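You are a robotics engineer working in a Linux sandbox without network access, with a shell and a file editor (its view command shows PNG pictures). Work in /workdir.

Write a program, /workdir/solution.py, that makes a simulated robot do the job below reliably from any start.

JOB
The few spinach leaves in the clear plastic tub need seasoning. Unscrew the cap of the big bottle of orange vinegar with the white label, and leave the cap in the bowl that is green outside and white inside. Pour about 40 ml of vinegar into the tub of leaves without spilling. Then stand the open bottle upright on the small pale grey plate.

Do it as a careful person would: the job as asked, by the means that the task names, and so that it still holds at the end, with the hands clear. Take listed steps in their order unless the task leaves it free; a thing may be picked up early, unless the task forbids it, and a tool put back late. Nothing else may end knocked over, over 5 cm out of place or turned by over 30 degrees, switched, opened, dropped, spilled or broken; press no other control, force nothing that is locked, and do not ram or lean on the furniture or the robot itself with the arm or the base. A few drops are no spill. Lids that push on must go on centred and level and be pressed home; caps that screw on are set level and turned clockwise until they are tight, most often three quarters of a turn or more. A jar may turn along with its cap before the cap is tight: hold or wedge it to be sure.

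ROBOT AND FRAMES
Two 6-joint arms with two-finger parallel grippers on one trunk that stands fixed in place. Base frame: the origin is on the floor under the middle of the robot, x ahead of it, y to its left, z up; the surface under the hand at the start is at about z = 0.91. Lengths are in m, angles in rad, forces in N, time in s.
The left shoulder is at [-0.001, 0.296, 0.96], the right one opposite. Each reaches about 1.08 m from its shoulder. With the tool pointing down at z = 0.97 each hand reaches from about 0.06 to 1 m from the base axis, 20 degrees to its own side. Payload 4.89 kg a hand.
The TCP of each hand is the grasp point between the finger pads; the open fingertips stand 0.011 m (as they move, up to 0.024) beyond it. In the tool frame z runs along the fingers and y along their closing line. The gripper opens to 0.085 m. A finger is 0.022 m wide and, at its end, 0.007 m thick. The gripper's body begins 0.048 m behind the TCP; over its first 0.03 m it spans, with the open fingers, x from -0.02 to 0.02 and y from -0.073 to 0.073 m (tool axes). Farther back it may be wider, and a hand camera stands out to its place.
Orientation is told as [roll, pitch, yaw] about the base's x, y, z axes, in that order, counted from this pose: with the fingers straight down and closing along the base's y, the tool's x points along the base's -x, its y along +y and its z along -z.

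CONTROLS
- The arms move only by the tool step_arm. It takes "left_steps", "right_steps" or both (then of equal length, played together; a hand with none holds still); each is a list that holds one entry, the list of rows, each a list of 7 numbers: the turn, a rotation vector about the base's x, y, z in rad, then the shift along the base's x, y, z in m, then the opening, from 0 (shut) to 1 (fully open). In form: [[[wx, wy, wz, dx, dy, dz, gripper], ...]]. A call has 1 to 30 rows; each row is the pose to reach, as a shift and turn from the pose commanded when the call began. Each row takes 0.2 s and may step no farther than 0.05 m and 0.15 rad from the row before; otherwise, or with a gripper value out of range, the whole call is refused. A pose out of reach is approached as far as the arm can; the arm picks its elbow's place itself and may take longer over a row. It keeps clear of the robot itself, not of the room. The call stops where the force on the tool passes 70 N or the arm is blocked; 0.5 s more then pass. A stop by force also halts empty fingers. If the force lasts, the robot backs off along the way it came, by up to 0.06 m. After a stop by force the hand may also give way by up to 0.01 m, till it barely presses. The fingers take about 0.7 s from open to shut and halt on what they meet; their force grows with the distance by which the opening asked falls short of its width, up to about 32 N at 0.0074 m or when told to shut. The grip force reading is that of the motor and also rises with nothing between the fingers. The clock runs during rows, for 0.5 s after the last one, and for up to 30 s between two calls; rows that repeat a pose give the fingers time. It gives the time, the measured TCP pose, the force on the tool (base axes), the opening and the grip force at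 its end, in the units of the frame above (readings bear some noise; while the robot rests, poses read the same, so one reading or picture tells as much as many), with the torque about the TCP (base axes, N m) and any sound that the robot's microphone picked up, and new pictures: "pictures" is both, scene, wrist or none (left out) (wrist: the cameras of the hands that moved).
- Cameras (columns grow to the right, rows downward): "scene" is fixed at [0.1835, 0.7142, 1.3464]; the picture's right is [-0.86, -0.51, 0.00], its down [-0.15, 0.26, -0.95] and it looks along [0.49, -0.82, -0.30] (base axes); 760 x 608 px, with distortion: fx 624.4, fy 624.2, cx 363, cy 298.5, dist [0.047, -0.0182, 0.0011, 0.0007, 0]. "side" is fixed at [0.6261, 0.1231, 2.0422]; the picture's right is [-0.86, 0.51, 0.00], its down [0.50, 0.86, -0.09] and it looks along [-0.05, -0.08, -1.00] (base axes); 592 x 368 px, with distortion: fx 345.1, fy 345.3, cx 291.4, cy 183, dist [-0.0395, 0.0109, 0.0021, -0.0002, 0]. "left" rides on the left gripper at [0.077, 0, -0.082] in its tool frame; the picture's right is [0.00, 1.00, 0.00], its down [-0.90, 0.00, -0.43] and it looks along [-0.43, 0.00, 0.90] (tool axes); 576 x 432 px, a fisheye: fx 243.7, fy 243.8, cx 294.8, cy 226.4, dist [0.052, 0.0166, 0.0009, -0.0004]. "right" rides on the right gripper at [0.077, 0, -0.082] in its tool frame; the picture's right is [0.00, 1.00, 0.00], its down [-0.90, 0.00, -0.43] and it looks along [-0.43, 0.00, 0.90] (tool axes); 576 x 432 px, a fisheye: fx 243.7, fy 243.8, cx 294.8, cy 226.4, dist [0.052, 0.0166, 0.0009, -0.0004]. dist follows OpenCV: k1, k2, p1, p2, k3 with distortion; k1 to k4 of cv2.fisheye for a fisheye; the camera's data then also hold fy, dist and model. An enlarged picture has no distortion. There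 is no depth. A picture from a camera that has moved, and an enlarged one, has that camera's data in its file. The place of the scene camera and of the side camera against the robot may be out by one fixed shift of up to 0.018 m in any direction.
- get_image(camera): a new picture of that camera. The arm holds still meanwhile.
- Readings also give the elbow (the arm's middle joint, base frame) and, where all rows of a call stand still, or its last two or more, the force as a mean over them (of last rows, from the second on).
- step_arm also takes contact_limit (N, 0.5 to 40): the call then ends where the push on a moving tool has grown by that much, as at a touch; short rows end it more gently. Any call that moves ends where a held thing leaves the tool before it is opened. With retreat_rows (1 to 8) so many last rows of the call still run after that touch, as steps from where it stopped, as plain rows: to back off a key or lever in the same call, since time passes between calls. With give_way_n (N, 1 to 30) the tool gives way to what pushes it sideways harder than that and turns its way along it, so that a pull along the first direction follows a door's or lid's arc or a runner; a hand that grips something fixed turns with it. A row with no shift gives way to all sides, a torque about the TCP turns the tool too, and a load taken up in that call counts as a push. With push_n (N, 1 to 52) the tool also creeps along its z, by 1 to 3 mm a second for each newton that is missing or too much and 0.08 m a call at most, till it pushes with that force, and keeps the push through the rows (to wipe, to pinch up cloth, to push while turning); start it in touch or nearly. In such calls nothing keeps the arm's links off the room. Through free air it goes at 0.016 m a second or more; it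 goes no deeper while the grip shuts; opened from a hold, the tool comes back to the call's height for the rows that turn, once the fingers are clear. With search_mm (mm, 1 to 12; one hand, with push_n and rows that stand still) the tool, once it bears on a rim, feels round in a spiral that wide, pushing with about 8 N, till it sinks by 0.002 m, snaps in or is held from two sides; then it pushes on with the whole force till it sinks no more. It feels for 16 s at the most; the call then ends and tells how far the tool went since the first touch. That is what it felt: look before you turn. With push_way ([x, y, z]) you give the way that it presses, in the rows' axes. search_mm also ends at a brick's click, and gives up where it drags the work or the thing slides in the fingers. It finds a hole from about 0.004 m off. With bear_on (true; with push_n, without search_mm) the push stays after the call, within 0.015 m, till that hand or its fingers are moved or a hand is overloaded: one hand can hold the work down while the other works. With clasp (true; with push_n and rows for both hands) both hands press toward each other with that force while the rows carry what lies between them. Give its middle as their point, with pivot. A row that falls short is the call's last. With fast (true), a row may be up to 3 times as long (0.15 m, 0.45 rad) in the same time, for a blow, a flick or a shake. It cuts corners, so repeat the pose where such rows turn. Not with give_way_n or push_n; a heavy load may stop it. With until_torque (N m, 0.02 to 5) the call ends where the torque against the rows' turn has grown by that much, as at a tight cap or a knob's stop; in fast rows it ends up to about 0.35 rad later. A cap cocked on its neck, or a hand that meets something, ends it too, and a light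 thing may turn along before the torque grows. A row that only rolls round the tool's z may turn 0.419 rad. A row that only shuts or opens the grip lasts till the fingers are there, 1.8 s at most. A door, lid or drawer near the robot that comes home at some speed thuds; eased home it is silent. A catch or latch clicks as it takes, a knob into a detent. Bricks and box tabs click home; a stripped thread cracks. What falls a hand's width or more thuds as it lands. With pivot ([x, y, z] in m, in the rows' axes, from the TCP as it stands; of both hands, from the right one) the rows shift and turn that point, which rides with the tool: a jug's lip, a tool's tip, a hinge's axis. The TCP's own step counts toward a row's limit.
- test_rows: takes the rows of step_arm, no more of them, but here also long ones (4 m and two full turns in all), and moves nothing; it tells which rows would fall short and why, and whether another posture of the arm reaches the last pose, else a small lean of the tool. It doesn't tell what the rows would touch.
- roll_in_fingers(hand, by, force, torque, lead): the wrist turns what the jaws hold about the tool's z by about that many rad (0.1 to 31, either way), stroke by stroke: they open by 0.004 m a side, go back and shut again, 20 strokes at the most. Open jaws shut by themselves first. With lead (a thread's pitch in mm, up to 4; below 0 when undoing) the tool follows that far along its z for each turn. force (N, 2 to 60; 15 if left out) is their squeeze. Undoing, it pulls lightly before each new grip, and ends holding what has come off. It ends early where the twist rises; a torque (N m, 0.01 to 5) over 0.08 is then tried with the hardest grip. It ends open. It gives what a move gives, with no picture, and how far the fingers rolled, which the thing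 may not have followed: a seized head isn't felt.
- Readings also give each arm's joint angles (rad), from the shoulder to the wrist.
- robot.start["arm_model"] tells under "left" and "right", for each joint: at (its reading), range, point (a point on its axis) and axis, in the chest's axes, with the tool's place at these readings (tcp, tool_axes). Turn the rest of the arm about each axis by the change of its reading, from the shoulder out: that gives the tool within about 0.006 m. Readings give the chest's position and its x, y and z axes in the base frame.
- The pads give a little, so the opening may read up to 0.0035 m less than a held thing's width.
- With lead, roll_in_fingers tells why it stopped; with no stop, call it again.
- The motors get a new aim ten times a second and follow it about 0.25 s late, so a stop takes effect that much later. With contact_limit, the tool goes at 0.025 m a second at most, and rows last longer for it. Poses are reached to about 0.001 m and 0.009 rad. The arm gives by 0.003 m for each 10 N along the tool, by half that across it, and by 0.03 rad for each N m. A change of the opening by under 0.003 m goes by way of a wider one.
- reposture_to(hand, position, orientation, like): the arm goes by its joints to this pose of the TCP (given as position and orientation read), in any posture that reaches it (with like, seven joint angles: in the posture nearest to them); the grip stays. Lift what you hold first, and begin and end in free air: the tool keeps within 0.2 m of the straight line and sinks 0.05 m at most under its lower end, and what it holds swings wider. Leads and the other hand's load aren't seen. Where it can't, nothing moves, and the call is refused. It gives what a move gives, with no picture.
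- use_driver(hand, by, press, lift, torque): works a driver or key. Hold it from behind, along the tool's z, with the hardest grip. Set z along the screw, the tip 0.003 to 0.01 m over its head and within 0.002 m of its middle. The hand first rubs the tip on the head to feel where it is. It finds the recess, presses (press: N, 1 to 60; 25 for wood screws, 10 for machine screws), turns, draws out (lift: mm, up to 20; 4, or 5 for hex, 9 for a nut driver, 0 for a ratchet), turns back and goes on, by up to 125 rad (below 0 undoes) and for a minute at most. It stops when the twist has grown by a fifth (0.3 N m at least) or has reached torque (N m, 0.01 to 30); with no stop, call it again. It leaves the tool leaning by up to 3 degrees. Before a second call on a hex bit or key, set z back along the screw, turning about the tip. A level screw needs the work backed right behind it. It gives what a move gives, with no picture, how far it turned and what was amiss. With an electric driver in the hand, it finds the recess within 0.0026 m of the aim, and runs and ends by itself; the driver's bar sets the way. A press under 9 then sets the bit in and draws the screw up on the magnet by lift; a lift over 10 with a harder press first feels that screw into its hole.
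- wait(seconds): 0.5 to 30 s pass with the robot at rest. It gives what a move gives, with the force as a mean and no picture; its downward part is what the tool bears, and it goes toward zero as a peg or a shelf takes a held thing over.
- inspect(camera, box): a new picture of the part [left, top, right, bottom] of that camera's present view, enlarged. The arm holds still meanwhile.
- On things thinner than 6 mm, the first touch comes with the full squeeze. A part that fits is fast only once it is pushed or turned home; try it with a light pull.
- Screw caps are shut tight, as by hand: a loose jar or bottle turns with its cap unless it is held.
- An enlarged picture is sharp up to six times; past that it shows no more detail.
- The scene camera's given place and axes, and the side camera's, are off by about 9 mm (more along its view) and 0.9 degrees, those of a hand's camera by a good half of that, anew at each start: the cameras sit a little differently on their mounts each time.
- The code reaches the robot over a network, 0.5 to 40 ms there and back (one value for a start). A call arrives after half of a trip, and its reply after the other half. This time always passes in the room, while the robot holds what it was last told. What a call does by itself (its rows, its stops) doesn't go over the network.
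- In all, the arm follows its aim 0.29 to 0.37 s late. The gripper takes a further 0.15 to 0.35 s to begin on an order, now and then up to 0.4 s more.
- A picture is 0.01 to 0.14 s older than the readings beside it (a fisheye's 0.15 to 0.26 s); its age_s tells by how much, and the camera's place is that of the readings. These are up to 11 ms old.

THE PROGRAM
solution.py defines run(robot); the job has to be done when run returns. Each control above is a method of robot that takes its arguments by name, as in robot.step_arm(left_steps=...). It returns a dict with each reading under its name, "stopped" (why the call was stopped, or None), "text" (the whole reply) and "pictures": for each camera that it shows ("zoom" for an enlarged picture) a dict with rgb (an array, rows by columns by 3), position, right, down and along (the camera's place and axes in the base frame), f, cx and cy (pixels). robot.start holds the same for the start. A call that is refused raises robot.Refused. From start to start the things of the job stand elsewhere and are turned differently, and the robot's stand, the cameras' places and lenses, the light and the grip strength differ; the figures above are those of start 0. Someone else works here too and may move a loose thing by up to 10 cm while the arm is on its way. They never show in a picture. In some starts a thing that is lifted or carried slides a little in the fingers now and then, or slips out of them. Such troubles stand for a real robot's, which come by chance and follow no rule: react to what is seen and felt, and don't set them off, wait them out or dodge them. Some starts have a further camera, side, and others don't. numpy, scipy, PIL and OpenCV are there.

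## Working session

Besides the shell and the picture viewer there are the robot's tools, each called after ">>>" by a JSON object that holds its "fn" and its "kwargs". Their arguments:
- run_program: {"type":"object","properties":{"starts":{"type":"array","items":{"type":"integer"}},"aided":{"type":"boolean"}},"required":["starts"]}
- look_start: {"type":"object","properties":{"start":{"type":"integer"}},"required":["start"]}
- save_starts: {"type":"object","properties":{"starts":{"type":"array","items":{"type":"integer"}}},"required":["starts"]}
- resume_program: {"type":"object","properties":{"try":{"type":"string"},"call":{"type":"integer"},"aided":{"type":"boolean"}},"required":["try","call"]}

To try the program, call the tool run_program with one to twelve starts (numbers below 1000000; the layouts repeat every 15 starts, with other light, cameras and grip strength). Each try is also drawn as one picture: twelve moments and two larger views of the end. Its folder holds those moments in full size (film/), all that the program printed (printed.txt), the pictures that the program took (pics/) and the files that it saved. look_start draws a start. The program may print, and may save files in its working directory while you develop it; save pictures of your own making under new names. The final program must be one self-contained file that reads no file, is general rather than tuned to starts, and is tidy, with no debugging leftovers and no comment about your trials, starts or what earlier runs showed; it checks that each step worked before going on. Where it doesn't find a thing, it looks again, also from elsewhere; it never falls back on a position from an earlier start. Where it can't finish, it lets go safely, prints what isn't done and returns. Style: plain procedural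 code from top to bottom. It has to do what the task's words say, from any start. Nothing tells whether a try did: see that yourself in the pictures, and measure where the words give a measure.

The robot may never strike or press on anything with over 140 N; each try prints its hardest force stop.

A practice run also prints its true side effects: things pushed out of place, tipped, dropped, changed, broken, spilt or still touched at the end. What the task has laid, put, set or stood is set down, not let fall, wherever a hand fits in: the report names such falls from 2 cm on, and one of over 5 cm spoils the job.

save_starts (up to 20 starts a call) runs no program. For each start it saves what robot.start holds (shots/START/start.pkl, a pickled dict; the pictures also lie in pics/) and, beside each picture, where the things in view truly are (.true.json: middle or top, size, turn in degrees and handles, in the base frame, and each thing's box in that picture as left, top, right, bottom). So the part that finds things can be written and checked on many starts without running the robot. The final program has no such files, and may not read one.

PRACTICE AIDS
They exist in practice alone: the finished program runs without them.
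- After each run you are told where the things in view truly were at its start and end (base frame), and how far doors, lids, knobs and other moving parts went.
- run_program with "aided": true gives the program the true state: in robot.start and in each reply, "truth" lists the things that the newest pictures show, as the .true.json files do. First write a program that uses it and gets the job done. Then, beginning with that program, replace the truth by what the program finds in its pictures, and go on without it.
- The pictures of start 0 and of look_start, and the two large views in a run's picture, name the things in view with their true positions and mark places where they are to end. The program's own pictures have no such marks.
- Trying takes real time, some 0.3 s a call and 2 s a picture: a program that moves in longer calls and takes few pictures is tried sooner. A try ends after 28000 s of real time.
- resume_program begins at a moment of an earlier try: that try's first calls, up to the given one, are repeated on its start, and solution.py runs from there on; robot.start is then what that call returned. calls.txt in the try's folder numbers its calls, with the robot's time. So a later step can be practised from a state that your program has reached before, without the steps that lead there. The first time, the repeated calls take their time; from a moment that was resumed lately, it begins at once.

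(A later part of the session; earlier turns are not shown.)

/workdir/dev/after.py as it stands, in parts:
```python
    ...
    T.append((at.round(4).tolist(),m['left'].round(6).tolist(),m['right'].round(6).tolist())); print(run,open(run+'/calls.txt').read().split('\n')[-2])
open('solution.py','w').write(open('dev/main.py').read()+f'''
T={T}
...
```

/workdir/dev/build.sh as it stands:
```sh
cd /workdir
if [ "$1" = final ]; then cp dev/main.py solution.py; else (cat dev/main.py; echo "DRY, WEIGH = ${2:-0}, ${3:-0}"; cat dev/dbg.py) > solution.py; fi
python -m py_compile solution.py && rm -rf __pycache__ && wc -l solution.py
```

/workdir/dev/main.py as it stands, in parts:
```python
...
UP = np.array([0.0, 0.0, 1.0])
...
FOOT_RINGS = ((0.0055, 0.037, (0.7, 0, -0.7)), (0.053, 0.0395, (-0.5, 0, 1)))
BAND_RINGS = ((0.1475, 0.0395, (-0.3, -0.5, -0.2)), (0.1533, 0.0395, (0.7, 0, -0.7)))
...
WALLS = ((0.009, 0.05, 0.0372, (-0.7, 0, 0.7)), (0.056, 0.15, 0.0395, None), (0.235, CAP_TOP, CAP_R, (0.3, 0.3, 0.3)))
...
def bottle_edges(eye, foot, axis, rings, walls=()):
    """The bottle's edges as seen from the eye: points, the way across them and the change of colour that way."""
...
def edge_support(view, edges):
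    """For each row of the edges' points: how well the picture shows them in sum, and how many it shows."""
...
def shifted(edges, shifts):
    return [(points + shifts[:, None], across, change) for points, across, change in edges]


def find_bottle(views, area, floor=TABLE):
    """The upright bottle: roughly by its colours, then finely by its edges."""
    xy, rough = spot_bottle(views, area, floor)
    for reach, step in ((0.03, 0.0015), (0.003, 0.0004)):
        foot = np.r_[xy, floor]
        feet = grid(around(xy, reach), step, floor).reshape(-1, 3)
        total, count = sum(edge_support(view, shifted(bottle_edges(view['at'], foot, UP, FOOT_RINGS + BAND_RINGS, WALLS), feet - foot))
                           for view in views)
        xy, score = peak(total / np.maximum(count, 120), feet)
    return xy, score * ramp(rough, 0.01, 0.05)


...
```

```bash
cd /workdir && sed -n 481,1000p solution.py
```

```text
    """Run the poses as rows. With touch (N), tells whether the hand met something; any other stop is trouble."""
    held = holds(hand)
    now.update(robot.step_arm(**rows_for(hand, poses), pictures='none', **({'contact_limit': touch} if touch else {})))
    if held and (not holds(hand) or 'left the tool' in (now['stopped'] or '')):
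        raise Slipped(f'the {hand} hand lost what it held')
    if now['stopped'] and not touch:
        raise Trouble(f'the {hand} arm was stopped: {now["stopped"]}')
    return bool(now['stopped'])


def move(robot, hand, position, axes=None, pace=1.0, touch=None):
    """Take the hand along a straight line. With touch (N), tells whether it met something on the way."""
    start, start_axes = pose(hand)
    swing = np.zeros(3) if axes is None else Rot.from_matrix(axes @ start_axes.T).as_rotvec()
    count = int(max(np.linalg.norm(position - start) / 0.044, np.linalg.norm(swing) / 0.13) / pace) + 1
    poses = [(start + share * (position - start), Rot.from_rotvec(share * swing).as_matrix() @ start_axes)
             for share in np.arange(1, count + 1) / count]
    for first in range(0, count, 30):
        if play(robot, hand, poses[first:first + 30], touch):
            return True
    if np.linalg.norm(pose(hand)[0] - position) > 0.012:
        raise Trouble(f'the {hand} hand does not reach {np.round(position, 2)}')
    return False


def grip(robot, hand, share):
    opening[hand] = share
    now.update(robot.step_arm(**rows_for(hand, [pose(hand)] * 2), pictures='none'))


def rise(robot, hand, z, pace=0.7):
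    if pose(hand)[0][2] < z - 0.01:
        move(robot, hand, np.r_[pose(hand)[0][:2], z], pace=pace)


def rest(robot, seconds=0.5):
    now.update(robot.wait(seconds=seconds))


def upward_force(robot, hand, seconds=0.5):
    rest(robot, seconds)
    return now[hand + '_mean force'][2]


def weigh(robot):
    """The load on the right hand, in ml of vinegar. The force is noisy, so it takes a long mean."""
    return -np.mean([upward_force(robot, 'right', 30) for _ in range(2)]) / NEWTON_PER_ML


def lower(robot, hand, lowest, load):
    """Lower the hand until the ground bears this load, and return the hand's height there."""
    free = upward_force(robot, hand)
    xy = pose(hand)[0][:2]
    for _ in range(4):
        if not move(robot, hand, np.r_[xy, lowest], pace=0.09, touch=max(load, 3)):
            break
        for _ in range(5):
            if upward_force(robot, hand) - free > load:
                return pose(hand)[0][2]
            move(robot, hand, pose(hand)[0] - 0.0007 * UP)
    raise Trouble(f'the {hand} hand felt no ground')


# ---------------------------------------------------------------------------------------------------------- looking

def snap(robot, hand):
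    rest(robot)
    return view_of(robot.get_image(camera=hand)['pictures'][hand], hand)


def look(robot, hand):
    return remounted(snap(robot, hand), mounts)


def refind(robot, name, hands=('left',), reach=0.13):
    """Find a thing anew near its last place, if need be from other places too, and return how far it has moved."""
    home = pose('left')
    floor = [TABLE + PLATE_FLOOR] if name == 'bottle' and apart(known['bottle'], known['plate']) < PLATE_R else []
    views = [look(robot, hand) for hand in hands]
    place = find(name, views, around(known[name], reach), *floor)
    for shift in ((0, 0.06, 0.06), (-0.08, 0.04, 0.08), (-0.03, 0.14, 0.03), (-0.12, 0.1, 0.02)):
        if place is None and reaches(robot, 'left', [(home[0] + shift, home[1])]):
            move(robot, 'left', home[0] + shift)
            views = views[-1:] + [look(robot, 'left')]
            place = find(name, views, around(known[name], 1.5 * reach), *floor)
            move(robot, 'left', *home)
    if place is None:
        raise Trouble(f'the {name} is not to be seen')
    moved, known[name] = apart(place, known[name]), place
    return moved


def close_up(robot, box):
    rest(robot)
    return remounted(view_of(robot.inspect(camera='right', box=box)['pictures']['zoom'], 'right'), mounts)


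def gauge(robot):
    """The ml in the bottle that stands before the right hand, or None if its level is not to be seen."""
    view = close_up(robot, [220, 30, 370, 180])
    middle = np.r_[known['bottle'], TABLE + GRIP_H]
    above, band_score = find_band(view, middle, UP)
    height, score = find_surface(view, middle - above * UP)
    return millilitres(height) if min(band_score, score) > 0.1 else None


def check_grip(robot):
    """Measure where the right fingers are on the bottle, which must not have slid far."""
    view = close_up(robot, [160, 110, 430, 380])
    position, axes = pose('right')
    known['grip'], score = find_band(view, position, axes[:, 0])
    if score < 0.05 or known['grip'] > GRIP_H + 0.014:
        raise Slipped('the bottle has slid in the fingers')


def watch_tub(robot):
    """Take the left hand to where it sees the tub and is out of the bottle's way."""
    move(robot, 'left', *eye_on(known['tub'], 110, 0.29, TABLE + 0.36))


# ---------------------------------------------------------------------------------------------------------- the job

def survey(robot):
    """Look over the worktop with both hand cameras, calibrate them and find the four things."""
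    stations = (('left', (0.45, 0.28, 0.39), down(55)), ('right', (0.45, -0.22, 0.39), down(55)),
                ('left', (0.55, 0.32, 0.37), down(0, -28)), ('right', (0.55, -0.15, 0.39), down(0, -28)),
                ('right', (0.55, -0.30, 0.37), down(-55)), ('left', (0.60, 0.20, 0.37), down(-55)),
                ('left', (0.55, 0.30, 0.39), down(0, 20, -25)), ('right', (0.52, -0.25, 0.39), down(0, 20, 25)))
    views = [view_of(robot.start['pictures'][hand], hand) for hand in ('left', 'right')]
    missing = ['bottle', 'bowl', 'plate', 'tub']
    for shift in ((0, 0, 0), (0.03, 0.09, -0.02), (-0.05, -0.08, 0.03)):
        for hand, position, axes in stations:
            move(robot, hand, np.add(position, shift) + TABLE * UP, axes)
            views.append(snap(robot, hand))
        mounts.update(calibrate(views) or {})
        if mounts:
            views = [remounted(view, mounts) for view in views]
            known.update({name: find(name, views, WORKTOP) for name in missing})
            missing = [name for name in missing if known[name] is None]
        if not missing:
            return
        views = []
    raise Trouble('not found: ' + ', '.join(missing))


def close_in(robot, axes):
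    """Bring the open right hand down behind the bottle and round it. False if the bottle is not where it was.

    At the lowest stop the camera is just below the vinegar's surface; there the bottle's contents are gauged.
    """
    both = ('right', 'left')
    for back, up, touch, hands, slack in ((0.12, 0.17, None, both, 0.015), (0.11, -0.025, 4, both, 0.015),
                                          (0.07, 0, 3, both, 0.004), (0, 0, 3, ('left',), 0.005)):
        start = pose('right')[0]
        goal = np.r_[known['bottle'], TABLE + GRIP_H + up] - back * axes[:, 2]
        good = not move(robot, 'right', goal, axes, 0.5 if touch else 1, touch) and refind(robot, 'bottle', hands) < slack
        if good and up < 0 and known.get('ml') is None:
            known['ml'] = gauge(robot)
            good = known['ml'] is not None
        if not good:
            move(robot, 'right', start)
            return False
    return True


def release_bottle(robot):
    position, axes = pose('right')
    known['bottle'] = position[:2]
    grip(robot, 'right', 1)
    move(robot, 'right', position - 0.11 * axes[:, 2], pace=0.45)


def take_bottle(robot):
    """Take hold of the standing bottle from the side, with the left camera watching."""
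    for swerve in (0, 0, -8, 8, -16):
        rise(robot, 'right', TABLE + 0.29)
        move(robot, 'left', *eye_on(known['bottle'], 110, 0.25, TABLE + 0.42))
        refind(robot, 'bottle', ('right', 'left'))
        if close_in(robot, level(side_yaw(known['bottle']) + swerve)):
            grip(robot, 'right', 0)
            position, axes = pose('right')
            if abs(now['right_width'] - 2 * BOTTLE_R) < 0.006:
                way = axes[:2, 2]
                known['bottle'] = position[:2] + (known['bottle'] - position[:2]) @ way * way
                known['grip'] = position[2] - TABLE
                return
            release_bottle(robot)
    raise Trouble('the right hand got no hold of the bottle')


def set_down(robot):
    """Lower the bottle by feel until it stands, however it hangs in the fingers, and let go of it."""
    if holds('right') and upward_force(robot, 'right') < -HALF_WEIGHT:
        lower(robot, 'right', TABLE + GRIP_H - 0.02, HALF_WEIGHT)
    release_bottle(robot)


def put_back(robot):
    """Stand the bottle where it stood last."""
    position, axes = pose('right')
    if holds('right') and apart(position, known['bottle']) > 0.02:
        move(robot, 'right', np.r_[position[:2], CARRY_Z], level(np.degrees(np.arctan2(axes[1, 2], axes[0, 2]))), pace=0.7)
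        move(robot, 'right', np.r_[known['bottle'], CARRY_Z + 0.03], level(side_yaw(known['bottle'])), pace=0.55)
    set_down(robot)


def lift(robot):
    """Raise the bottle slowly and by feel, so that the hand stops as soon as the weight leaves it."""
    position = pose('right')[0]
    move(robot, 'right', position + 0.008 * UP, pace=0.1)
    for _ in range(5):
        if upward_force(robot, 'right') > -HALF_WEIGHT:
            break
        stopped = move(robot, 'right', np.r_[position[:2], CARRY_Z], touch=HALF_WEIGHT)
        check_grip(robot)
        if not stopped:
            return
    raise Slipped('the bottle does not come up with the hand')


def carry(robot, position, axes, check=True):
    """Take the bottle upright to this pose and check the grip there. If it slips, stand it down and grip it anew."""
    for _ in range(25):
        if not holds('right'):
            take_bottle(robot)
        watch_tub(robot)
        try:
            if pose('right')[0][2] < CARRY_Z - 0.01:
                lift(robot)
            move(robot, 'right', position, axes, pace=0.6)
            if check:
                check_grip(robot)
            return
        except Slipped:
            put_back(robot)
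    raise Trouble('the bottle does not stay in the fingers')


def hold_bottle(robot):
    """Hold the bottle with the right hand, standing where the left hand reaches its cap."""
    watch_tub(robot)
    move(robot, 'right', np.array([0.42, -0.28, TABLE + 0.39]), down())
    yaw = side_yaw(known['bottle'])
    now.update(robot.reposture_to(hand='right', position=(np.r_[known['bottle'], TABLE + 0.36] - 0.16 * heading(yaw)).tolist(),
                                  orientation=np.radians([0, 90, yaw - 180]).tolist(), like=[0.5, 0, 0, 2.2, 0.68, -1.6, 0]))
    take_bottle(robot)
    for share in np.arange(0, 1, 0.1):
        xy = known['bottle'] + share * (known['bowl'] - known['bottle'])
        free = apart(xy, known['plate']) > PLATE_R + 0.05 and apart(xy, known['bowl']) > BOWL_R + 0.1
        if (free or not share) and reaches(robot, 'left', [(np.r_[xy, TABLE + CAP_TOP + 0.06], down())]):
            if share:
                carry(robot, np.r_[xy, CARRY_Z], level(side_yaw(xy)))
                known['bottle'] = xy
                put_back(robot)
                take_bottle(robot)
            return
    raise Trouble('the left hand does not reach the cap')


def unscrew_cap(robot):
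    """Turn the cap off its thread with the left hand, which keeps hold of it."""
    cap = np.r_[known['bottle'], TABLE + CAP_TOP + 0.006]
    opening['left'] = 0.7
    move(robot, 'left', cap + 0.04 * UP, down())
    if move(robot, 'left', cap, pace=0.3, touch=4):
        raise Trouble('the left fingers do not get round the cap')
    for _ in range(4):
        grip(robot, 'left', 0)
        if abs(now['left_width'] - 2 * CAP_R) > 0.005:
            raise Trouble('the left fingers are not on the cap')
        now.update(robot.roll_in_fingers(hand='left', by=-12, force=30, torque=2.0, lead=-3))
        if 'come off' in (now['stopped'] or ''):
            known['cap'] = known['bottle']
            return
    raise Trouble('the cap does not come off')


def unwind(robot):
    """Lift the left hand above the bottle and bring its wrist back to the middle of its range."""
    rise(robot, 'left', TABLE + CAP_TOP + 0.045, pace=0.4)
    position, axes = pose('left')
    move(robot, 'left', position, turn('z', -np.degrees(now['left_joint angles'][-1])) @ axes)


def fetch_cap(robot):
    """Find the cap that has slipped from the left fingers, on the neck or on the table, and take it up again."""
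    grip(robot, 'left', 1)
    unwind(robot)
    views = []
    for azimuth, distance in ((110, 0.25), (60, 0.12), (160, 0.15)):
        move(robot, 'left', *eye_on(known['cap'], azimuth, distance, TABLE + 0.42))
        views.append(look(robot, 'left'))
    if find('cap', views, around(known['bottle'], 0.005), TABLE + CAP_TOP - 0.012) is not None:
        return unscrew_cap(robot)
    known['cap'] = find('cap', views, around(known['cap'], 0.35))
    if known['cap'] is None:
        raise Trouble('the cap has slipped and is not to be seen')
    axes = clear_axes(known['cap'])
    move(robot, 'left', np.r_[known['cap'], TABLE + 0.29], axes)
    if move(robot, 'left', np.r_[known['cap'], TABLE + 0.1], touch=4):
        raise Trouble('the left hand does not get at the cap')
    refind(robot, 'cap', reach=0.025)
    opening['left'] = 0.65
    move(robot, 'left', np.r_[known['cap'], TABLE + 0.09], pace=0.3)
    move(robot, 'left', np.r_[known['cap'], lower(robot, 'left', TABLE, 1.5) + 0.005])
    grip(robot, 'left', 0)


def lay_cap(robot):
    """Lay the held cap in the middle of the bowl. False if the bowl has moved or the cap is not seen in it."""
    for z, slack in ((TABLE + 0.29, 0.02), (TABLE + 0.12, 0.008)):
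        move(robot, 'left', np.r_[known['bowl'], z], clear_axes(known['bowl']), pace=0.7)
        if refind(robot, 'bowl') > slack:
            return False
    lower(robot, 'left', TABLE + BOWL_FLOOR, 1.5)
    known['cap'] = known['bowl']
    grip(robot, 'left', 0.6)
    rise(robot, 'left', TABLE + 0.17)
    grip(robot, 'left', 1)
    refind(robot, 'bowl')
    return find('cap', [look(robot, 'left')], around(known['bowl'], 0.01), TABLE + BOWL_FLOOR) is not None


def leave_cap(robot):
    """Bring the cap into the bowl, taking it up again if it slips."""
    for _ in range(8):
        try:
            if not holds('left'):
                fetch_cap(robot)
                continue
            unwind(robot)
            if lay_cap(robot):
                rise(robot, 'left', TABLE + 0.33)
                return
        except Slipped:
            known['cap'] = pose('left')[0][:2]
    raise Trouble('the cap does not get into the bowl')


def pour_pose(aim, tilt):
    """The right hand's pose at this tilt. Pouring, the lip is over the aim; upright, the bottle is clear of the tub."""
    lip = level(POUR_YAW, 74) @ [BOTTLE_H - known['grip'], MOUTH_R, 0]
    pouring = np.r_[aim - lip[:2], TABLE + TUB_H + 0.11]
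    upright = np.r_[pouring[:2], CARRY_Z] - 0.04 * heading(POUR_YAW - 90) - 0.02 * heading(POUR_YAW)
    return upright + min(tilt / 60, 1) * (pouring - upright), level(POUR_YAW, tilt)


def choose_aim(robot):
    """A point over the tub, as far inside its rim as the right arm's reach allows."""
    spin = turn('z', known['tub'][2])[:2, :2]
    stream = 0.03 * np.abs(heading(POUR_YAW - 90)[:2] @ spin)
    for margin in (0.07, 0.06, 0.05, 0.04, 0.03):
        room = np.maximum(TUB_HALF - stream - margin, 0)
        aim = known['tub'][:2] + spin @ np.clip((RIGHT_ARM_AXIS - known['tub'][:2]) @ spin, -room, room)
        if reaches(robot, 'right', [pour_pose(aim + 0.008 * heading(40)[:2], tilt) for tilt in (0, 60, 80)]):
            return aim
    raise Trouble('the tub is out of reach')


def poise(robot):
    """Hold the bottle upright beside the tub, and return the point to pour on."""
    watch_tub(robot)
    refind(robot, 'tub')
    aim = choose_aim(robot)
    carry(robot, *pour_pose(aim, 0))
    return aim


def tip(robot, amount, keep):
    """Tip the bottle, which holds this amount, so far that about `keep` ml stay in it. False if the tub has moved."""
    ready, final = brim_angle(amount) - 4, brim_angle(keep) + POUR_HEAD
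    aim = poise(robot)
    if refind(robot, 'tub') > 0.025:
        return False
    move(robot, 'right', *pour_pose(aim, ready), pace=0.7)
    in_place = refind(robot, 'tub') < 0.025
    if in_place:
        tilts = np.r_[np.linspace(ready, final, 4)[1:], [final] * POUR_ROWS, np.linspace(final, ready - 4, 5)[1:]]
        play(robot, 'right', [pour_pose(aim, tilt) for tilt in tilts])
        rest(robot, 1.0)
    move(robot, 'right', *pour_pose(aim, 0), pace=0.7)
    return in_place


def pour(robot):
    """Pour by the tilt that the gauged contents call for, and check by weight.

    The weight is a rough measure: if it tells of too little, the bottle is stood down and gauged before any more is poured.
    """
    full = known['ml']
    poise(robot)
    before, poured, keep = weigh(robot), 0, full - POUR_ML
    for _ in range(6):
        if not tip(robot, full - poured, keep):
            continue
        poured = before - weigh(robot)
        if poured < ENOUGH_ML:
            put_back(robot)
            known['ml'] = None
            take_bottle(robot)
            poured = full - known['ml']
        if poured >= ENOUGH_ML:
            print(f'Poured about {poured:.0f} ml.')
            return
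        keep -= ENOUGH_ML - poured
    raise Trouble(f'only about {poured:.0f} ml ran out')


def stand_bottle(robot):
    """Set the bottle down in the middle of the plate and see that it stands there."""
    for _ in range(6):
        carry(robot, np.r_[known['plate'], CARRY_Z], level(side_yaw(known['plate'])), check=False)
        move(robot, 'left', *eye_on(known['plate'], 100, 0.36, TABLE + 0.39))
        if refind(robot, 'plate') > 0.02:
            continue
        touched = move(robot, 'right', np.r_[known['plate'], TABLE + GRIP_H + 0.06], touch=HALF_WEIGHT)
        if refind(robot, 'plate') > 0.01 and not touched:
            continue
        set_down(robot)
        refind(robot, 'plate')
        refind(robot, 'bottle', ('right', 'left'))
        if apart(known['bottle'], known['plate']) < 0.022:
            return
    raise Trouble('the bottle does not get onto the plate')


def free_left_hand(robot):
    if holds('left') and 'cap' in known:
        unwind(robot)
        move(robot, 'left', np.r_[known['bowl'], TABLE + 0.29], clear_axes(known['bowl']))
        lower(robot, 'left', TABLE, 1.5)
    grip(robot, 'left', 0.6)
    unwind(robot)
    if known.get('tub') is not None:
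        watch_tub(robot)


def free_right_hand(robot):
    if opening['right'] == 0:
        put_back(robot)


def let_go(robot):
    """Put down what the hands hold and take them clear, as far as that can be done."""
    for step in (free_left_hand, free_right_hand):
        try:
            step(robot)
        except (Trouble, robot.Refused) as trouble:
            print(f'While letting go: {trouble}.')


def run(robot):
    now.update(robot.start)
    opening.update(left=1, right=1)
    mounts.clear()
    known.clear()
    steps = ((survey, 'find the things'), (hold_bottle, 'take hold of the bottle'), (unscrew_cap, 'unscrew the cap'),
             (leave_cap, 'leave the cap in the bowl'), (pour, 'pour the vinegar'), (stand_bottle, 'stand the bottle on the plate'))
    for done, (step, _) in enumerate(steps):
        try:
            step(robot)
        except (Trouble, robot.Refused) as trouble:
            let_go(robot)
            print(f'Stopped because {trouble}. Not done: ' + '; '.join(text for _, text in steps[done:]) + '.')
            return
    print('Done.')
```

```bash
cd /workdir && python - <<'E'
p='dev/main.py'
s=open(p).read()
a="""        total, count = sum(edge_support(view, shifted(bottle_edges(view['at'], foot, UP, FOOT_RINGS + BAND_RINGS, WALLS), feet - foot))
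                           for view in views)
"""
b="""        outlines = [bottle_edges(view['at'], foot, UP, FOOT_RINGS + BAND_RINGS, WALLS) for view in views]
        total, count = sum(edge_support(view, shifted(edges, feet - foot)) for view, edges in zip(views, outlines))
"""
assert a in s
s=s.replace(a,b)
a="""    steps = ((survey, 'find the things'), (hold_bottle, 'take hold of the bottle'), (unscrew_cap, 'unscrew the cap'),
             (leave_cap, 'leave the cap in the bowl'), (pour, 'pour the vinegar'), (stand_bottle, 'stand the bottle on the plate'))
"""
b="""    steps = ((survey, 'find the things'), (hold_bottle, 'take hold of the bottle'),
             (unscrew_cap, 'unscrew the cap'), (leave_cap, 'leave the cap in the bowl'),
             (pour, 'pour the vinegar'), (stand_bottle, 'stand the bottle on the plate'))
"""
assert a in s
s=s.replace(a,b)
open(p,'w').write(s)
E
sh dev/build.sh final; cmp dev/main.py solution.py && python -m pyflakes solution.py; awk '{ if (length($0)>128) print NR, length($0) }' solution.py; md5sum solution.py; cat dev/after.py
```

```text
947 solution.py
373 130
945f34e950d052e5cbfd5ff6576da53b  solution.py
# after.py runs/X... : solution.py := gauge the bottle on the plate after resuming one of these tries at its last call
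import sys, glob, numpy as np
sys.path.insert(0,'dev'); import main as M; from chk import load
T=[]
for run in sys.argv[1:]:
    fs=[f for f in sorted(glob.glob(run+'/pics/*.png')) if f.endswith(('left.png','right.png'))]
    m=M.calibrate([load(f,f.split('_')[-1][:-4]) for f in fs[:10]])
    at=load([f for f in fs if f.endswith('right.png')][-1],'right')['at']
    T.append((at.round(4).tolist(),m['left'].round(6).tolist(),m['right'].round(6).tolist())); print(run,open(run+'/calls.txt').read().split('\n')[-2])
open('solution.py','w').write(open('dev/main.py').read()+f'''
T={T}
def run(robot):
    now.update(robot.start); rest(robot); opening.update(left=1, right=1)
    p, a = pose('right'); t = min(T, key=lambda t: np.linalg.norm(p + a @ [0.077, 0, -0.082] - t[0]))
    mounts.update(left=np.array(t[1]), right=np.array(t[2])); known['bottle'] = known['plate'] = (p + 0.11 * a[:, 2])[:2]
    out = []
    for h, back in ((0.095, 0), (0.095, 0.03), (0.085, 0.01)):
        move(robot, 'right', np.r_[p[:2], TABLE + h] - back * a[:, 2], pace=0.5); refind(robot, 'bottle', ('right', 'left')); out.append(gauge(robot))
    print('LEFT IN BOTTLE', np.round(out, 1))
''')
python3.13: No module named pyflakes
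```

>>> {"fn": "run_program", "kwargs": {"starts": [56,57,58,59,60,61,62,63,64,65,66,67]}}

```text
start 56: the program ran to its end; ended at 344 s after 140 calls; force stops 0; side effects: none; picture: runs/019_start56/film.png
truly, at the start (base frame, m): cider vinegar bottle middle [0.497, 0.062, 1.033], turned -69.0 degrees; cereal bowl middle [0.517, 0.257, 0.944], turned -70.0 degrees; clear salad tub middle [0.817, 0.24, 0.952], turned 5.0 degrees; side plate middle [0.547, -0.18, 0.92], turned 6.0 degrees; lid middle [0.497, 0.062, 1.152], turned -69.0 degrees; seasoning jar flip lid middle [0.693, 0.087, 1.04], turned to -0.0 degrees (shut 0.0, open 150.0)
truly, at the end (base frame, m): cider vinegar bottle middle [0.547, -0.182, 1.039], turned -106.0 degrees; cereal bowl middle [0.519, 0.256, 0.944], turned -69.0 degrees; clear salad tub middle [0.817, 0.24, 0.952], turned 5.0 degrees; side plate middle [0.547, -0.18, 0.92], turned 6.0 degrees; seasoning jar flip lid middle [0.693, 0.087, 1.04], turned to -0.0 degrees (shut 0.0, open 150.0); salt canister spout middle [0.722, -0.014, 1.047], turned to -0.0 degrees (shut 0.0, open 60.0); salt canister middle [0.73, 0.005, 0.979], turned -24.0 degrees; table fork middle [0.782, -0.132, 0.956], turned -50.0 degrees; seasoning jar middle [0.693, 0.088, 0.973], turned -20.0 degrees; black plastic bowl middle [0.807, -0.162, 0.939], turned -90.0 degrees; lid middle [0.522, 0.255, 0.925], turned 16.0 degrees
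truly, parts that move: seasoning jar flip lid turns from 0 (shut) to 150 (open) degrees: -0 at the start, -0 to -0 on the way, -0 at the end; salt canister spout turns from 0 (shut) to 60 (open) degrees: -0 at the start, -0 to -0 on the way, -0 at the end; tap spout turns from 0 (shut) to -65 (open) degrees: 0 at the start, 0 to 0 on the way, 0 at the end
Poured about 34 ml.
Done.

start 57: the program ran to its end; ended at 391 s after 171 calls; force stops 0; side effects: none; picture: runs/019_start57/film.png
truly, at the start (base frame, m): cider vinegar bottle middle [0.544, -0.134, 1.033], turned -171.0 degrees; cereal bowl middle [0.596, 0.203, 0.944], turned 39.0 degrees; clear salad tub middle [0.917, 0.19, 0.952], turned 5.0 degrees; side plate middle [0.627, -0.305, 0.92], turned -86.0 degrees; lid middle [0.544, -0.134, 1.152], turned -171.0 degrees
truly, at the end (base frame, m): cider vinegar bottle middle [0.633, -0.309, 1.039], turned 165.0 degrees; cereal bowl middle [0.598, 0.202, 0.944], turned 40.0 degrees; clear salad tub middle [0.917, 0.19, 0.952], turned 5.0 degrees; side plate middle [0.627, -0.305, 0.92], turned -86.0 degrees; seasoning jar flip lid middle [0.793, 0.038, 1.04], turned to -0.0 degrees (shut 0.0, open 150.0); salt canister spout middle [0.822, -0.064, 1.047], turned to -0.0 degrees (shut 0.0, open 60.0); seasoning jar middle [0.793, 0.038, 0.973], turned -20.0 degrees; table fork middle [0.882, -0.182, 0.956], turned -50.0 degrees; salt canister middle [0.83, -0.045, 0.979], turned -24.0 degrees; black plastic bowl middle [0.907, -0.212, 0.939], turned -90.0 degrees; lid middle [0.6, 0.199, 0.925], turned -99.0 degrees
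truly, parts that move: seasoning jar flip lid turns from 0 (shut) to 150 (open) degrees: -0 at the start, -0 to -0 on the way, -0 at the end; salt canister spout turns from 0 (shut) to 60 (open) degrees: -0 at the start, -0 to -0 on the way, -0 at the end; tap spout turns from 0 (shut) to -65 (open) degrees: 0 at the start, 0 to 0 on the way, 0 at the end
Poured about 35 ml.
Done.

start 58: the program ran to its end; ended at 348 s after 138 calls; force stops 0; side effects: none; picture: runs/019_start58/film.png
truly, at the start (base frame, m): cider vinegar bottle middle [0.553, -0.062, 1.033], turned 37.0 degrees; cereal bowl middle [0.536, 0.336, 0.944], turned -52.0 degrees; clear salad tub middle [0.913, 0.254, 0.952], turned -177.0 degrees; side plate middle [0.608, -0.285, 0.92], turned -141.0 degrees; lid middle [0.553, -0.062, 1.152], turned 37.0 degrees; salt canister spout middle [0.772, -0.014, 1.047], turned to -0.0 degrees (shut 0.0, open 60.0)
truly, at the end (base frame, m): cider vinegar bottle middle [0.605, -0.286, 1.039], turned 16.0 degrees; cereal bowl middle [0.536, 0.336, 0.944], turned -52.0 degrees; clear salad tub middle [0.913, 0.254, 0.952], turned -177.0 degrees; side plate middle [0.608, -0.285, 0.92], turned -141.0 degrees; salt canister spout middle [0.772, -0.014, 1.047], turned to -0.0 degrees (shut 0.0, open 60.0); seasoning jar flip lid middle [0.743, 0.088, 1.04], turned to -0.0 degrees (shut 0.0, open 150.0); table fork middle [0.832, -0.132, 0.956], turned -50.0 degrees; seasoning jar middle [0.743, 0.088, 0.973], turned -20.0 degrees; salt canister middle [0.78, 0.005, 0.979], turned -24.0 degrees; black plastic bowl middle [0.857, -0.162, 0.939], turned -90.0 degrees; spinach leaf middle [0.8, -0.523, 0.964], turned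 161.0 degrees; spinach leaf middle [0.793, -0.529, 0.977], turned -42.0 degrees; spinach leaf middle [0.817, -0.508, 0.973], turned 107.0 degrees; spinach leaf middle [0.789, -0.54, 0.971], turned -47.0 degrees; spinach leaf middle [0.818, -0.515, 0.975], turned 104.0 degrees; spinach leaf middle [0.808, -0.524, 0.969], turned -26.0 degrees
truly, parts that move: salt canister spout turns from 0 (shut) to 60 (open) degrees: -0 at the start, -0 to -0 on the way, -0 at the end; seasoning jar flip lid turns from 0 (shut) to 150 (open) degrees: -0 at the start, -0 to -0 on the way, -0 at the end; tap spout turns from 0 (shut) to -65 (open) degrees: 0 at the start, 0 to 0 on the way, 0 at the end
Poured about 41 ml.
Done.

start 59: the program ran to its end; ended at 340 s after 136 calls; force stops 0; side effects: none; picture: runs/019_start59/film.png
truly, at the start (base frame, m): cider vinegar bottle middle [0.638, 0.019, 1.033], turned 0.0 degrees; cereal bowl middle [0.528, 0.297, 0.944], turned 0.0 degrees; clear salad tub middle [0.867, 0.24, 0.952], turned 5.0 degrees; side plate middle [0.635, -0.211, 0.92], turned 175.0 degrees; lid middle [0.638, 0.019, 1.152], turned 0.0 degrees; seasoning jar flip lid middle [0.743, 0.087, 1.04], turned to -0.0 degrees (shut 0.0, open 150.0)
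truly, at the end (base frame, m): cider vinegar bottle middle [0.632, -0.215, 1.039], turned -29.0 degrees; cereal bowl middle [0.528, 0.297, 0.944], turned 0.0 degrees; clear salad tub middle [0.867, 0.24, 0.952], turned 5.0 degrees; side plate middle [0.635, -0.211, 0.92], turned 175.0 degrees; seasoning jar flip lid middle [0.743, 0.087, 1.04], turned to -0.0 degrees (shut 0.0, open 150.0); salt canister spout middle [0.772, -0.014, 1.047], turned to -0.0 degrees (shut 0.0, open 60.0); table fork middle [0.832, -0.132, 0.956], turned -50.0 degrees; salt canister middle [0.78, 0.005, 0.979], turned -24.0 degrees; seasoning jar middle [0.743, 0.088, 0.973], turned -20.0 degrees; black plastic bowl middle [0.857, -0.162, 0.939], turned -90.0 degrees; spinach leaf middle [0.793, -0.53, 0.977], turned -42.0 degrees; spinach leaf middle [0.818, -0.515, 0.975], turned 104.0 degrees; lid middle [0.528, 0.296, 0.925], turned 111.0 degrees; spinach leaf middle [0.772, -0.567, 0.979], turned 10.0 degrees; egg middle [0.96, -0.218, 0.943], turned -89.0 degrees; spinach leaf middle [0.857, -0.503, 0.973], turned 84.0 degrees
truly, parts that move: seasoning jar flip lid turns from 0 (shut) to 150 (open) degrees: -0 at the start, -0 to -0 on the way, -0 at the end; salt canister spout turns from 0 (shut) to 60 (open) degrees: -0 at the start, -0 to -0 on the way, -0 at the end; tap spout turns from 0 (shut) to -65 (open) degrees: 0 at the start, 0 to 0 on the way, 0 at the end
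Poured about 39 ml.
Done.

start 60: the program ran to its end; ended at 343 s after 138 calls; force stops 0; side effects: none; picture: runs/019_start60/film.png
truly, at the start (base frame, m): cider vinegar bottle middle [0.517, -0.026, 1.033], turned 37.0 degrees; cereal bowl middle [0.446, 0.228, 0.944], turned -176.0 degrees; clear salad tub middle [0.868, 0.244, 0.952], turned 174.0 degrees; side plate middle [0.534, -0.283, 0.92], turned 170.0 degrees; lid middle [0.517, -0.026, 1.152], turned 37.0 degrees; seasoning jar flip lid middle [0.693, 0.088, 1.04], turned to -0.0 degrees (shut 0.0, open 150.0); salt canister spout middle [0.722, -0.014, 1.047], turned to -0.0 degrees (shut 0.0, open 60.0); seasoning jar middle [0.693, 0.088, 0.973], turned -20.0 degrees
truly, at the end (base frame, m): cider vinegar bottle middle [0.533, -0.283, 1.039], turned 2.0 degrees; cereal bowl middle [0.45, 0.228, 0.944], turned -175.0 degrees; clear salad tub middle [0.868, 0.244, 0.952], turned 174.0 degrees; side plate middle [0.534, -0.283, 0.92], turned 170.0 degrees; salt canister spout middle [0.722, -0.014, 1.047], turned to -0.0 degrees (shut 0.0, open 60.0); seasoning jar flip lid middle [0.693, 0.088, 1.04], turned to -0.0 degrees (shut 0.0, open 150.0); table fork middle [0.782, -0.132, 0.956], turned -50.0 degrees; seasoning jar middle [0.693, 0.088, 0.973], turned -20.0 degrees; salt canister middle [0.73, 0.005, 0.979], turned -24.0 degrees; black plastic bowl middle [0.807, -0.162, 0.939], turned -90.0 degrees; spinach leaf middle [0.75, -0.523, 0.964], turned 161.0 degrees; spinach leaf middle [0.743, -0.529, 0.977], turned -42.0 degrees; spinach leaf middle [0.767, -0.508, 0.973], turned 107.0 degrees; spinach leaf middle [0.739, -0.54, 0.971], turned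 -47.0 degrees; spinach leaf middle [0.768, -0.515, 0.975], turned 104.0 degrees; spinach leaf middle [0.758, -0.524, 0.969], turned -26.0 degrees
truly, parts that move: seasoning jar flip lid turns from 0 (shut) to 150 (open) degrees: -0 at the start, -0 to -0 on the way, -0 at the end; salt canister spout turns from 0 (shut) to 60 (open) degrees: -0 at the start, -0 to -0 on the way, -0 at the end; tap spout turns from 0 (shut) to -65 (open) degrees: 0 at the start, 0 to 0 on the way, 0 at the end
Poured about 39 ml.
Done.

start 61: the program ran to its end; ended at 339 s after 138 calls; force stops 0; side effects: none; picture: runs/019_start61/film.png
truly, at the start (base frame, m): cider vinegar bottle middle [0.545, 0.2, 1.033], turned 91.0 degrees; cereal bowl middle [0.544, 0.382, 0.944], turned 17.0 degrees; clear salad tub middle [0.867, 0.29, 0.952], turned 5.0 degrees; side plate middle [0.516, 0.004, 0.92], turned -178.0 degrees; lid middle [0.545, 0.2, 1.152], turned 91.0 degrees
truly, at the end (base frame, m): cider vinegar bottle middle [0.513, 0.001, 1.039], turned 65.0 degrees; cereal bowl middle [0.544, 0.382, 0.944], turned 17.0 degrees; clear salad tub middle [0.867, 0.29, 0.952], turned 5.0 degrees; side plate middle [0.516, 0.004, 0.92], turned -178.0 degrees; salt canister spout middle [0.772, 0.036, 1.047], turned to -0.0 degrees (shut 0.0, open 60.0); seasoning jar flip lid middle [0.743, 0.138, 1.04], turned to -0.0 degrees (shut 0.0, open 150.0); lid middle [0.542, 0.381, 0.925], turned -179.0 degrees; seasoning jar middle [0.743, 0.138, 0.973], turned -20.0 degrees; salt canister middle [0.78, 0.055, 0.979], turned -24.0 degrees; table fork middle [0.832, -0.082, 0.956], turned -50.0 degrees
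truly, parts that move: seasoning jar flip lid turns from 0 (shut) to 150 (open) degrees: -0 at the start, -0 to -0 on the way, -0 at the end; salt canister spout turns from 0 (shut) to 60 (open) degrees: -0 at the start, -0 to -0 on the way, -0 at the end
Poured about 35 ml.
Done.

start 62: the program ran to its end; ended at 350 s after 140 calls; force stops 0; side effects: none; picture: runs/019_start62/film.png
truly, at the start (base frame, m): cider vinegar bottle middle [0.591, -0.114, 1.033], turned -134.0 degrees; cereal bowl middle [0.603, 0.192, 0.944], turned 58.0 degrees; clear salad tub middle [0.917, 0.19, 0.952], turned 5.0 degrees; side plate middle [0.618, -0.325, 0.92], turned -136.0 degrees; lid middle [0.591, -0.114, 1.152], turned -134.0 degrees
truly, at the end (base frame, m): cider vinegar bottle middle [0.614, -0.329, 1.039], turned -161.0 degrees; cereal bowl middle [0.603, 0.192, 0.944], turned 58.0 degrees; clear salad tub middle [0.917, 0.19, 0.952], turned 5.0 degrees; side plate middle [0.618, -0.325, 0.92], turned -136.0 degrees; salt canister spout middle [0.822, -0.064, 1.047], turned to -0.0 degrees (shut 0.0, open 60.0); seasoning jar flip lid middle [0.793, 0.037, 1.04], turned to -0.0 degrees (shut 0.0, open 150.0); seasoning jar middle [0.793, 0.038, 0.973], turned -20.0 degrees; table fork middle [0.882, -0.182, 0.956], turned -50.0 degrees; salt canister middle [0.83, -0.045, 0.979], turned -24.0 degrees; black plastic bowl middle [0.907, -0.212, 0.939], turned -90.0 degrees; lid middle [0.604, 0.193, 0.925], turned -45.0 degrees; spinach leaf middle [0.85, -0.573, 0.964], turned 161.0 degrees; spinach leaf middle [0.843, -0.58, 0.977], turned -42.0 degrees; spinach leaf middle [0.867, -0.559, 0.973], turned 107.0 degrees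; spinach leaf middle [0.839, -0.59, 0.971], turned -47.0 degrees
truly, parts that move: seasoning jar flip lid turns from 0 (shut) to 150 (open) degrees: -0 at the start, -0 to -0 on the way, -0 at the end; salt canister spout turns from 0 (shut) to 60 (open) degrees: -0 at the start, -0 to -0 on the way, -0 at the end; tap spout turns from 0 (shut) to -65 (open) degrees: 0 at the start, 0 to 0 on the way, 0 at the end
Poured about 46 ml.
Done.

start 63: the program ran to its end; ended at 345 s after 136 calls; force stops 0; side effects: none; picture: runs/019_start63/film.png
truly, at the start (base frame, m): cider vinegar bottle middle [0.507, 0.02, 1.033], turned -40.0 degrees; cereal bowl middle [0.586, 0.322, 0.944], turned -86.0 degrees; clear salad tub middle [0.857, 0.254, 0.952], turned -10.0 degrees; side plate middle [0.52, -0.212, 0.92], turned -82.0 degrees; lid middle [0.507, 0.02, 1.152], turned -40.0 degrees
truly, at the end (base frame, m): cider vinegar bottle middle [0.522, -0.215, 1.039], turned -74.0 degrees; cereal bowl middle [0.585, 0.322, 0.944], turned -87.0 degrees; clear salad tub middle [0.857, 0.254, 0.952], turned -10.0 degrees; side plate middle [0.52, -0.212, 0.92], turned -82.0 degrees; seasoning jar flip lid middle [0.743, 0.087, 1.04], turned to -0.0 degrees (shut 0.0, open 150.0); salt canister spout middle [0.772, -0.014, 1.047], turned to -0.0 degrees (shut 0.0, open 60.0); seasoning jar middle [0.743, 0.088, 0.973], turned -20.0 degrees; salt canister middle [0.78, 0.005, 0.979], turned -24.0 degrees; table fork middle [0.832, -0.132, 0.956], turned -50.0 degrees
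truly, parts that move: seasoning jar flip lid turns from 0 (shut) to 150 (open) degrees: -0 at the start, -0 to -0 on the way, -0 at the end; salt canister spout turns from 0 (shut) to 60 (open) degrees: -0 at the start, -0 to -0 on the way, -0 at the end; tap spout turns from 0 (shut) to -65 (open) degrees: 0 at the start, 0 to 0 on the way, 0 at the end
Poured about 46 ml.
Done.

start 64: the program ran to its end; ended at 392 s after 172 calls; force stops 0; side effects: none; picture: runs/019_start64/film.png
truly, at the start (base frame, m): cider vinegar bottle middle [0.561, -0.08, 1.033], turned -34.0 degrees; cereal bowl middle [0.558, 0.195, 0.944], turned -93.0 degrees; clear salad tub middle [0.867, 0.19, 0.952], turned 5.0 degrees; side plate middle [0.644, -0.347, 0.92], turned 7.0 degrees; lid middle [0.561, -0.08, 1.152], turned -34.0 degrees; seasoning jar flip lid middle [0.743, 0.037, 1.04], turned to -0.0 degrees (shut 0.0, open 150.0); salt canister spout middle [0.772, -0.064, 1.047], turned to -0.0 degrees (shut 0.0, open 60.0)
truly, at the end (base frame, m): cider vinegar bottle middle [0.643, -0.351, 1.039], turned -57.0 degrees; cereal bowl middle [0.558, 0.195, 0.944], turned -93.0 degrees; clear salad tub middle [0.867, 0.19, 0.952], turned 5.0 degrees; side plate middle [0.644, -0.347, 0.92], turned 7.0 degrees; salt canister spout middle [0.772, -0.064, 1.047], turned to -0.0 degrees (shut 0.0, open 60.0); seasoning jar flip lid middle [0.743, 0.037, 1.04], turned to -0.0 degrees (shut 0.0, open 150.0); table fork middle [0.832, -0.182, 0.956], turned -50.0 degrees; black plastic bowl middle [0.857, -0.212, 0.939], turned -90.0 degrees; salt canister middle [0.78, -0.045, 0.979], turned -24.0 degrees; seasoning jar middle [0.743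, 0.038, 0.973], turned -20.0 degrees; spinach leaf middle [0.817, -0.559, 0.973], turned 107.0 degrees; spinach leaf middle [0.8, -0.573, 0.964], turned 161.0 degrees; spinach leaf middle [0.793, -0.58, 0.977], turned -42.0 degrees; spinach leaf middle [0.818, -0.565, 0.975], turned 104.0 degrees; spinach leaf middle [0.789, -0.59, 0.971], turned -47.0 degrees; spinach leaf middle [0.808, -0.574, 0.969], turned -26.0 degrees
truly, parts that move: seasoning jar flip lid turns from 0 (shut) to 150 (open) degrees: -0 at the start, -0 to -0 on the way, -0 at the end; salt canister spout turns from 0 (shut) to 60 (open) degrees: -0 at the start, -0 to -0 on the way, -0 at the end; tap spout turns from 0 (shut) to -65 (open) degrees: 0 at the start, 0 to 0 on the way, 0 at the end
Poured about 39 ml.
Done.

start 65: the program ran to its end; ended at 342 s after 140 calls; force stops 0; side effects: none; picture: runs/019_start65/film.png
truly, at the start (base frame, m): cider vinegar bottle middle [0.514, 0.071, 1.033], turned -86.0 degrees; cereal bowl middle [0.584, 0.28, 0.944], turned -106.0 degrees; clear salad tub middle [0.867, 0.24, 0.952], turned 5.0 degrees; side plate middle [0.61, -0.203, 0.92], turned -136.0 degrees; lid middle [0.514, 0.071, 1.152], turned -86.0 degrees; seasoning jar flip lid middle [0.743, 0.088, 1.04], turned to -0.0 degrees (shut 0.0, open 150.0); seasoning jar middle [0.743, 0.088, 0.973], turned -20.0 degrees; salt canister spout middle [0.772, -0.014, 1.047], turned to -0.0 degrees (shut 0.0, open 60.0)
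truly, at the end (base frame, m): cider vinegar bottle middle [0.609, -0.207, 1.039], turned -117.0 degrees; cereal bowl middle [0.584, 0.28, 0.944], turned -106.0 degrees; clear salad tub middle [0.867, 0.24, 0.952], turned 5.0 degrees; side plate middle [0.61, -0.203, 0.92], turned -136.0 degrees; seasoning jar flip lid middle [0.743, 0.088, 1.04], turned to -0.0 degrees (shut 0.0, open 150.0); salt canister spout middle [0.772, -0.014, 1.047], turned to -0.0 degrees (shut 0.0, open 60.0); table fork middle [0.832, -0.132, 0.956], turned -50.0 degrees; seasoning jar middle [0.743, 0.088, 0.973], turned -20.0 degrees; salt canister middle [0.78, 0.005, 0.979], turned -24.0 degrees; black plastic bowl middle [0.857, -0.162, 0.939], turned -90.0 degrees; lid middle [0.585, 0.281, 0.925], turned -7.0 degrees; spinach leaf middle [0.793, -0.529, 0.977], turned -42.0 degrees
truly, parts that move: seasoning jar flip lid turns from 0 (shut) to 150 (open) degrees: -0 at the start, -0 to -0 on the way, -0 at the end; salt canister spout turns from 0 (shut) to 60 (open) degrees: -0 at the start, -0 to -0 on the way, -0 at the end; tap spout turns from 0 (shut) to -65 (open) degrees: 0 at the start, 0 to 0 on the way, 0 at the end
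Poured about 44 ml.
Done.

start 66: the program ran to its end; ended at 345 s after 138 calls; force stops 0; side effects: none; picture: runs/019_start66/film.png
truly, at the start (base frame, m): cider vinegar bottle middle [0.448, -0.085, 1.033], turned -66.0 degrees; cereal bowl middle [0.469, 0.168, 0.944], turned -68.0 degrees; clear salad tub middle [0.817, 0.19, 0.952], turned 5.0 degrees; side plate middle [0.49, -0.367, 0.92], turned 101.0 degrees; lid middle [0.448, -0.085, 1.152], turned -66.0 degrees; seasoning jar flip lid middle [0.693, 0.038, 1.04], turned to -0.0 degrees (shut 0.0, open 150.0); seasoning jar middle [0.693, 0.038, 0.973], turned -20.0 degrees
truly, at the end (base frame, m): cider vinegar bottle middle [0.497, -0.374, 1.039], turned -104.0 degrees; cereal bowl middle [0.469, 0.168, 0.944], turned -68.0 degrees; clear salad tub middle [0.817, 0.19, 0.952], turned 5.0 degrees; side plate middle [0.49, -0.367, 0.92], turned 101.0 degrees; salt canister spout middle [0.722, -0.064, 1.047], turned to -0.0 degrees (shut 0.0, open 60.0); seasoning jar flip lid middle [0.693, 0.038, 1.04], turned to -0.0 degrees (shut 0.0, open 150.0); table fork middle [0.782, -0.182, 0.956], turned -50.0 degrees; seasoning jar middle [0.693, 0.038, 0.973], turned -20.0 degrees; salt canister middle [0.73, -0.045, 0.979], turned -24.0 degrees; black plastic bowl middle [0.807, -0.212, 0.939], turned -90.0 degrees; spinach leaf middle [0.743, -0.579, 0.977], turned -42.0 degrees
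truly, parts that move: seasoning jar flip lid turns from 0 (shut) to 150 (open) degrees: -0 at the start, -0 to -0 on the way, -0 at the end; salt canister spout turns from 0 (shut) to 60 (open) degrees: -0 at the start, -0 to -0 on the way, -0 at the end; tap spout turns from 0 (shut) to -65 (open) degrees: 0 at the start, 0 to 0 on the way, 0 at the end
Poured about 41 ml.
Done.

start 67: the program ran to its end; ended at 340 s after 136 calls; force stops 0; side effects: none; picture: runs/019_start67/film.png
truly, at the start (base frame, m): cider vinegar bottle middle [0.499, 0.039, 1.033], turned -105.0 degrees; cereal bowl middle [0.523, 0.265, 0.944], turned -87.0 degrees; clear salad tub middle [0.853, 0.289, 0.952], turned 3.0 degrees; side plate middle [0.595, -0.255, 0.92], turned -4.0 degrees; lid middle [0.499, 0.039, 1.152], turned -105.0 degrees; seasoning jar flip lid middle [0.743, 0.137, 1.04], turned to -0.0 degrees (shut 0.0, open 150.0)
truly, at the end (base frame, m): cider vinegar bottle middle [0.594, -0.257, 1.039], turned -145.0 degrees; cereal bowl middle [0.523, 0.265, 0.944], turned -87.0 degrees; clear salad tub middle [0.853, 0.289, 0.952], turned 3.0 degrees; side plate middle [0.595, -0.255, 0.92], turned -4.0 degrees; salt canister spout middle [0.772, 0.036, 1.047], turned to -0.0 degrees (shut 0.0, open 60.0); seasoning jar flip lid middle [0.743, 0.137, 1.04], turned to -0.0 degrees (shut 0.0, open 150.0); table fork middle [0.832, -0.082, 0.956], turned -50.0 degrees; seasoning jar middle [0.743, 0.138, 0.973], turned -20.0 degrees; salt canister middle [0.78, 0.055, 0.979], turned -24.0 degrees; spinach leaf middle [0.793, -0.48, 0.977], turned -42.0 degrees; black plastic bowl middle [0.857, -0.112, 0.939], turned -90.0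 degrees; spinach leaf middle [0.817, -0.459, 0.973], turned 107.0 degrees; spinach leaf middle [0.789, -0.49, 0.971], turned -47.0 degrees; spinach leaf middle [0.772, -0.517, 0.979], turned 10.0 degrees; spinach leaf middle [0.818, -0.465, 0.975], turned 104.0 degrees; spinach leaf middle [0.779, -0.531, 0.98], turned -169.0 degrees
truly, parts that move: seasoning jar flip lid turns from 0 (shut) to 150 (open) degrees: -0 at the start, -0 to -0 on the way, -0 at the end; salt canister spout turns from 0 (shut) to 60 (open) degrees: -0 at the start, -0 to -0 on the way, -0 at the end
Poured about 35 ml.
Done.
```

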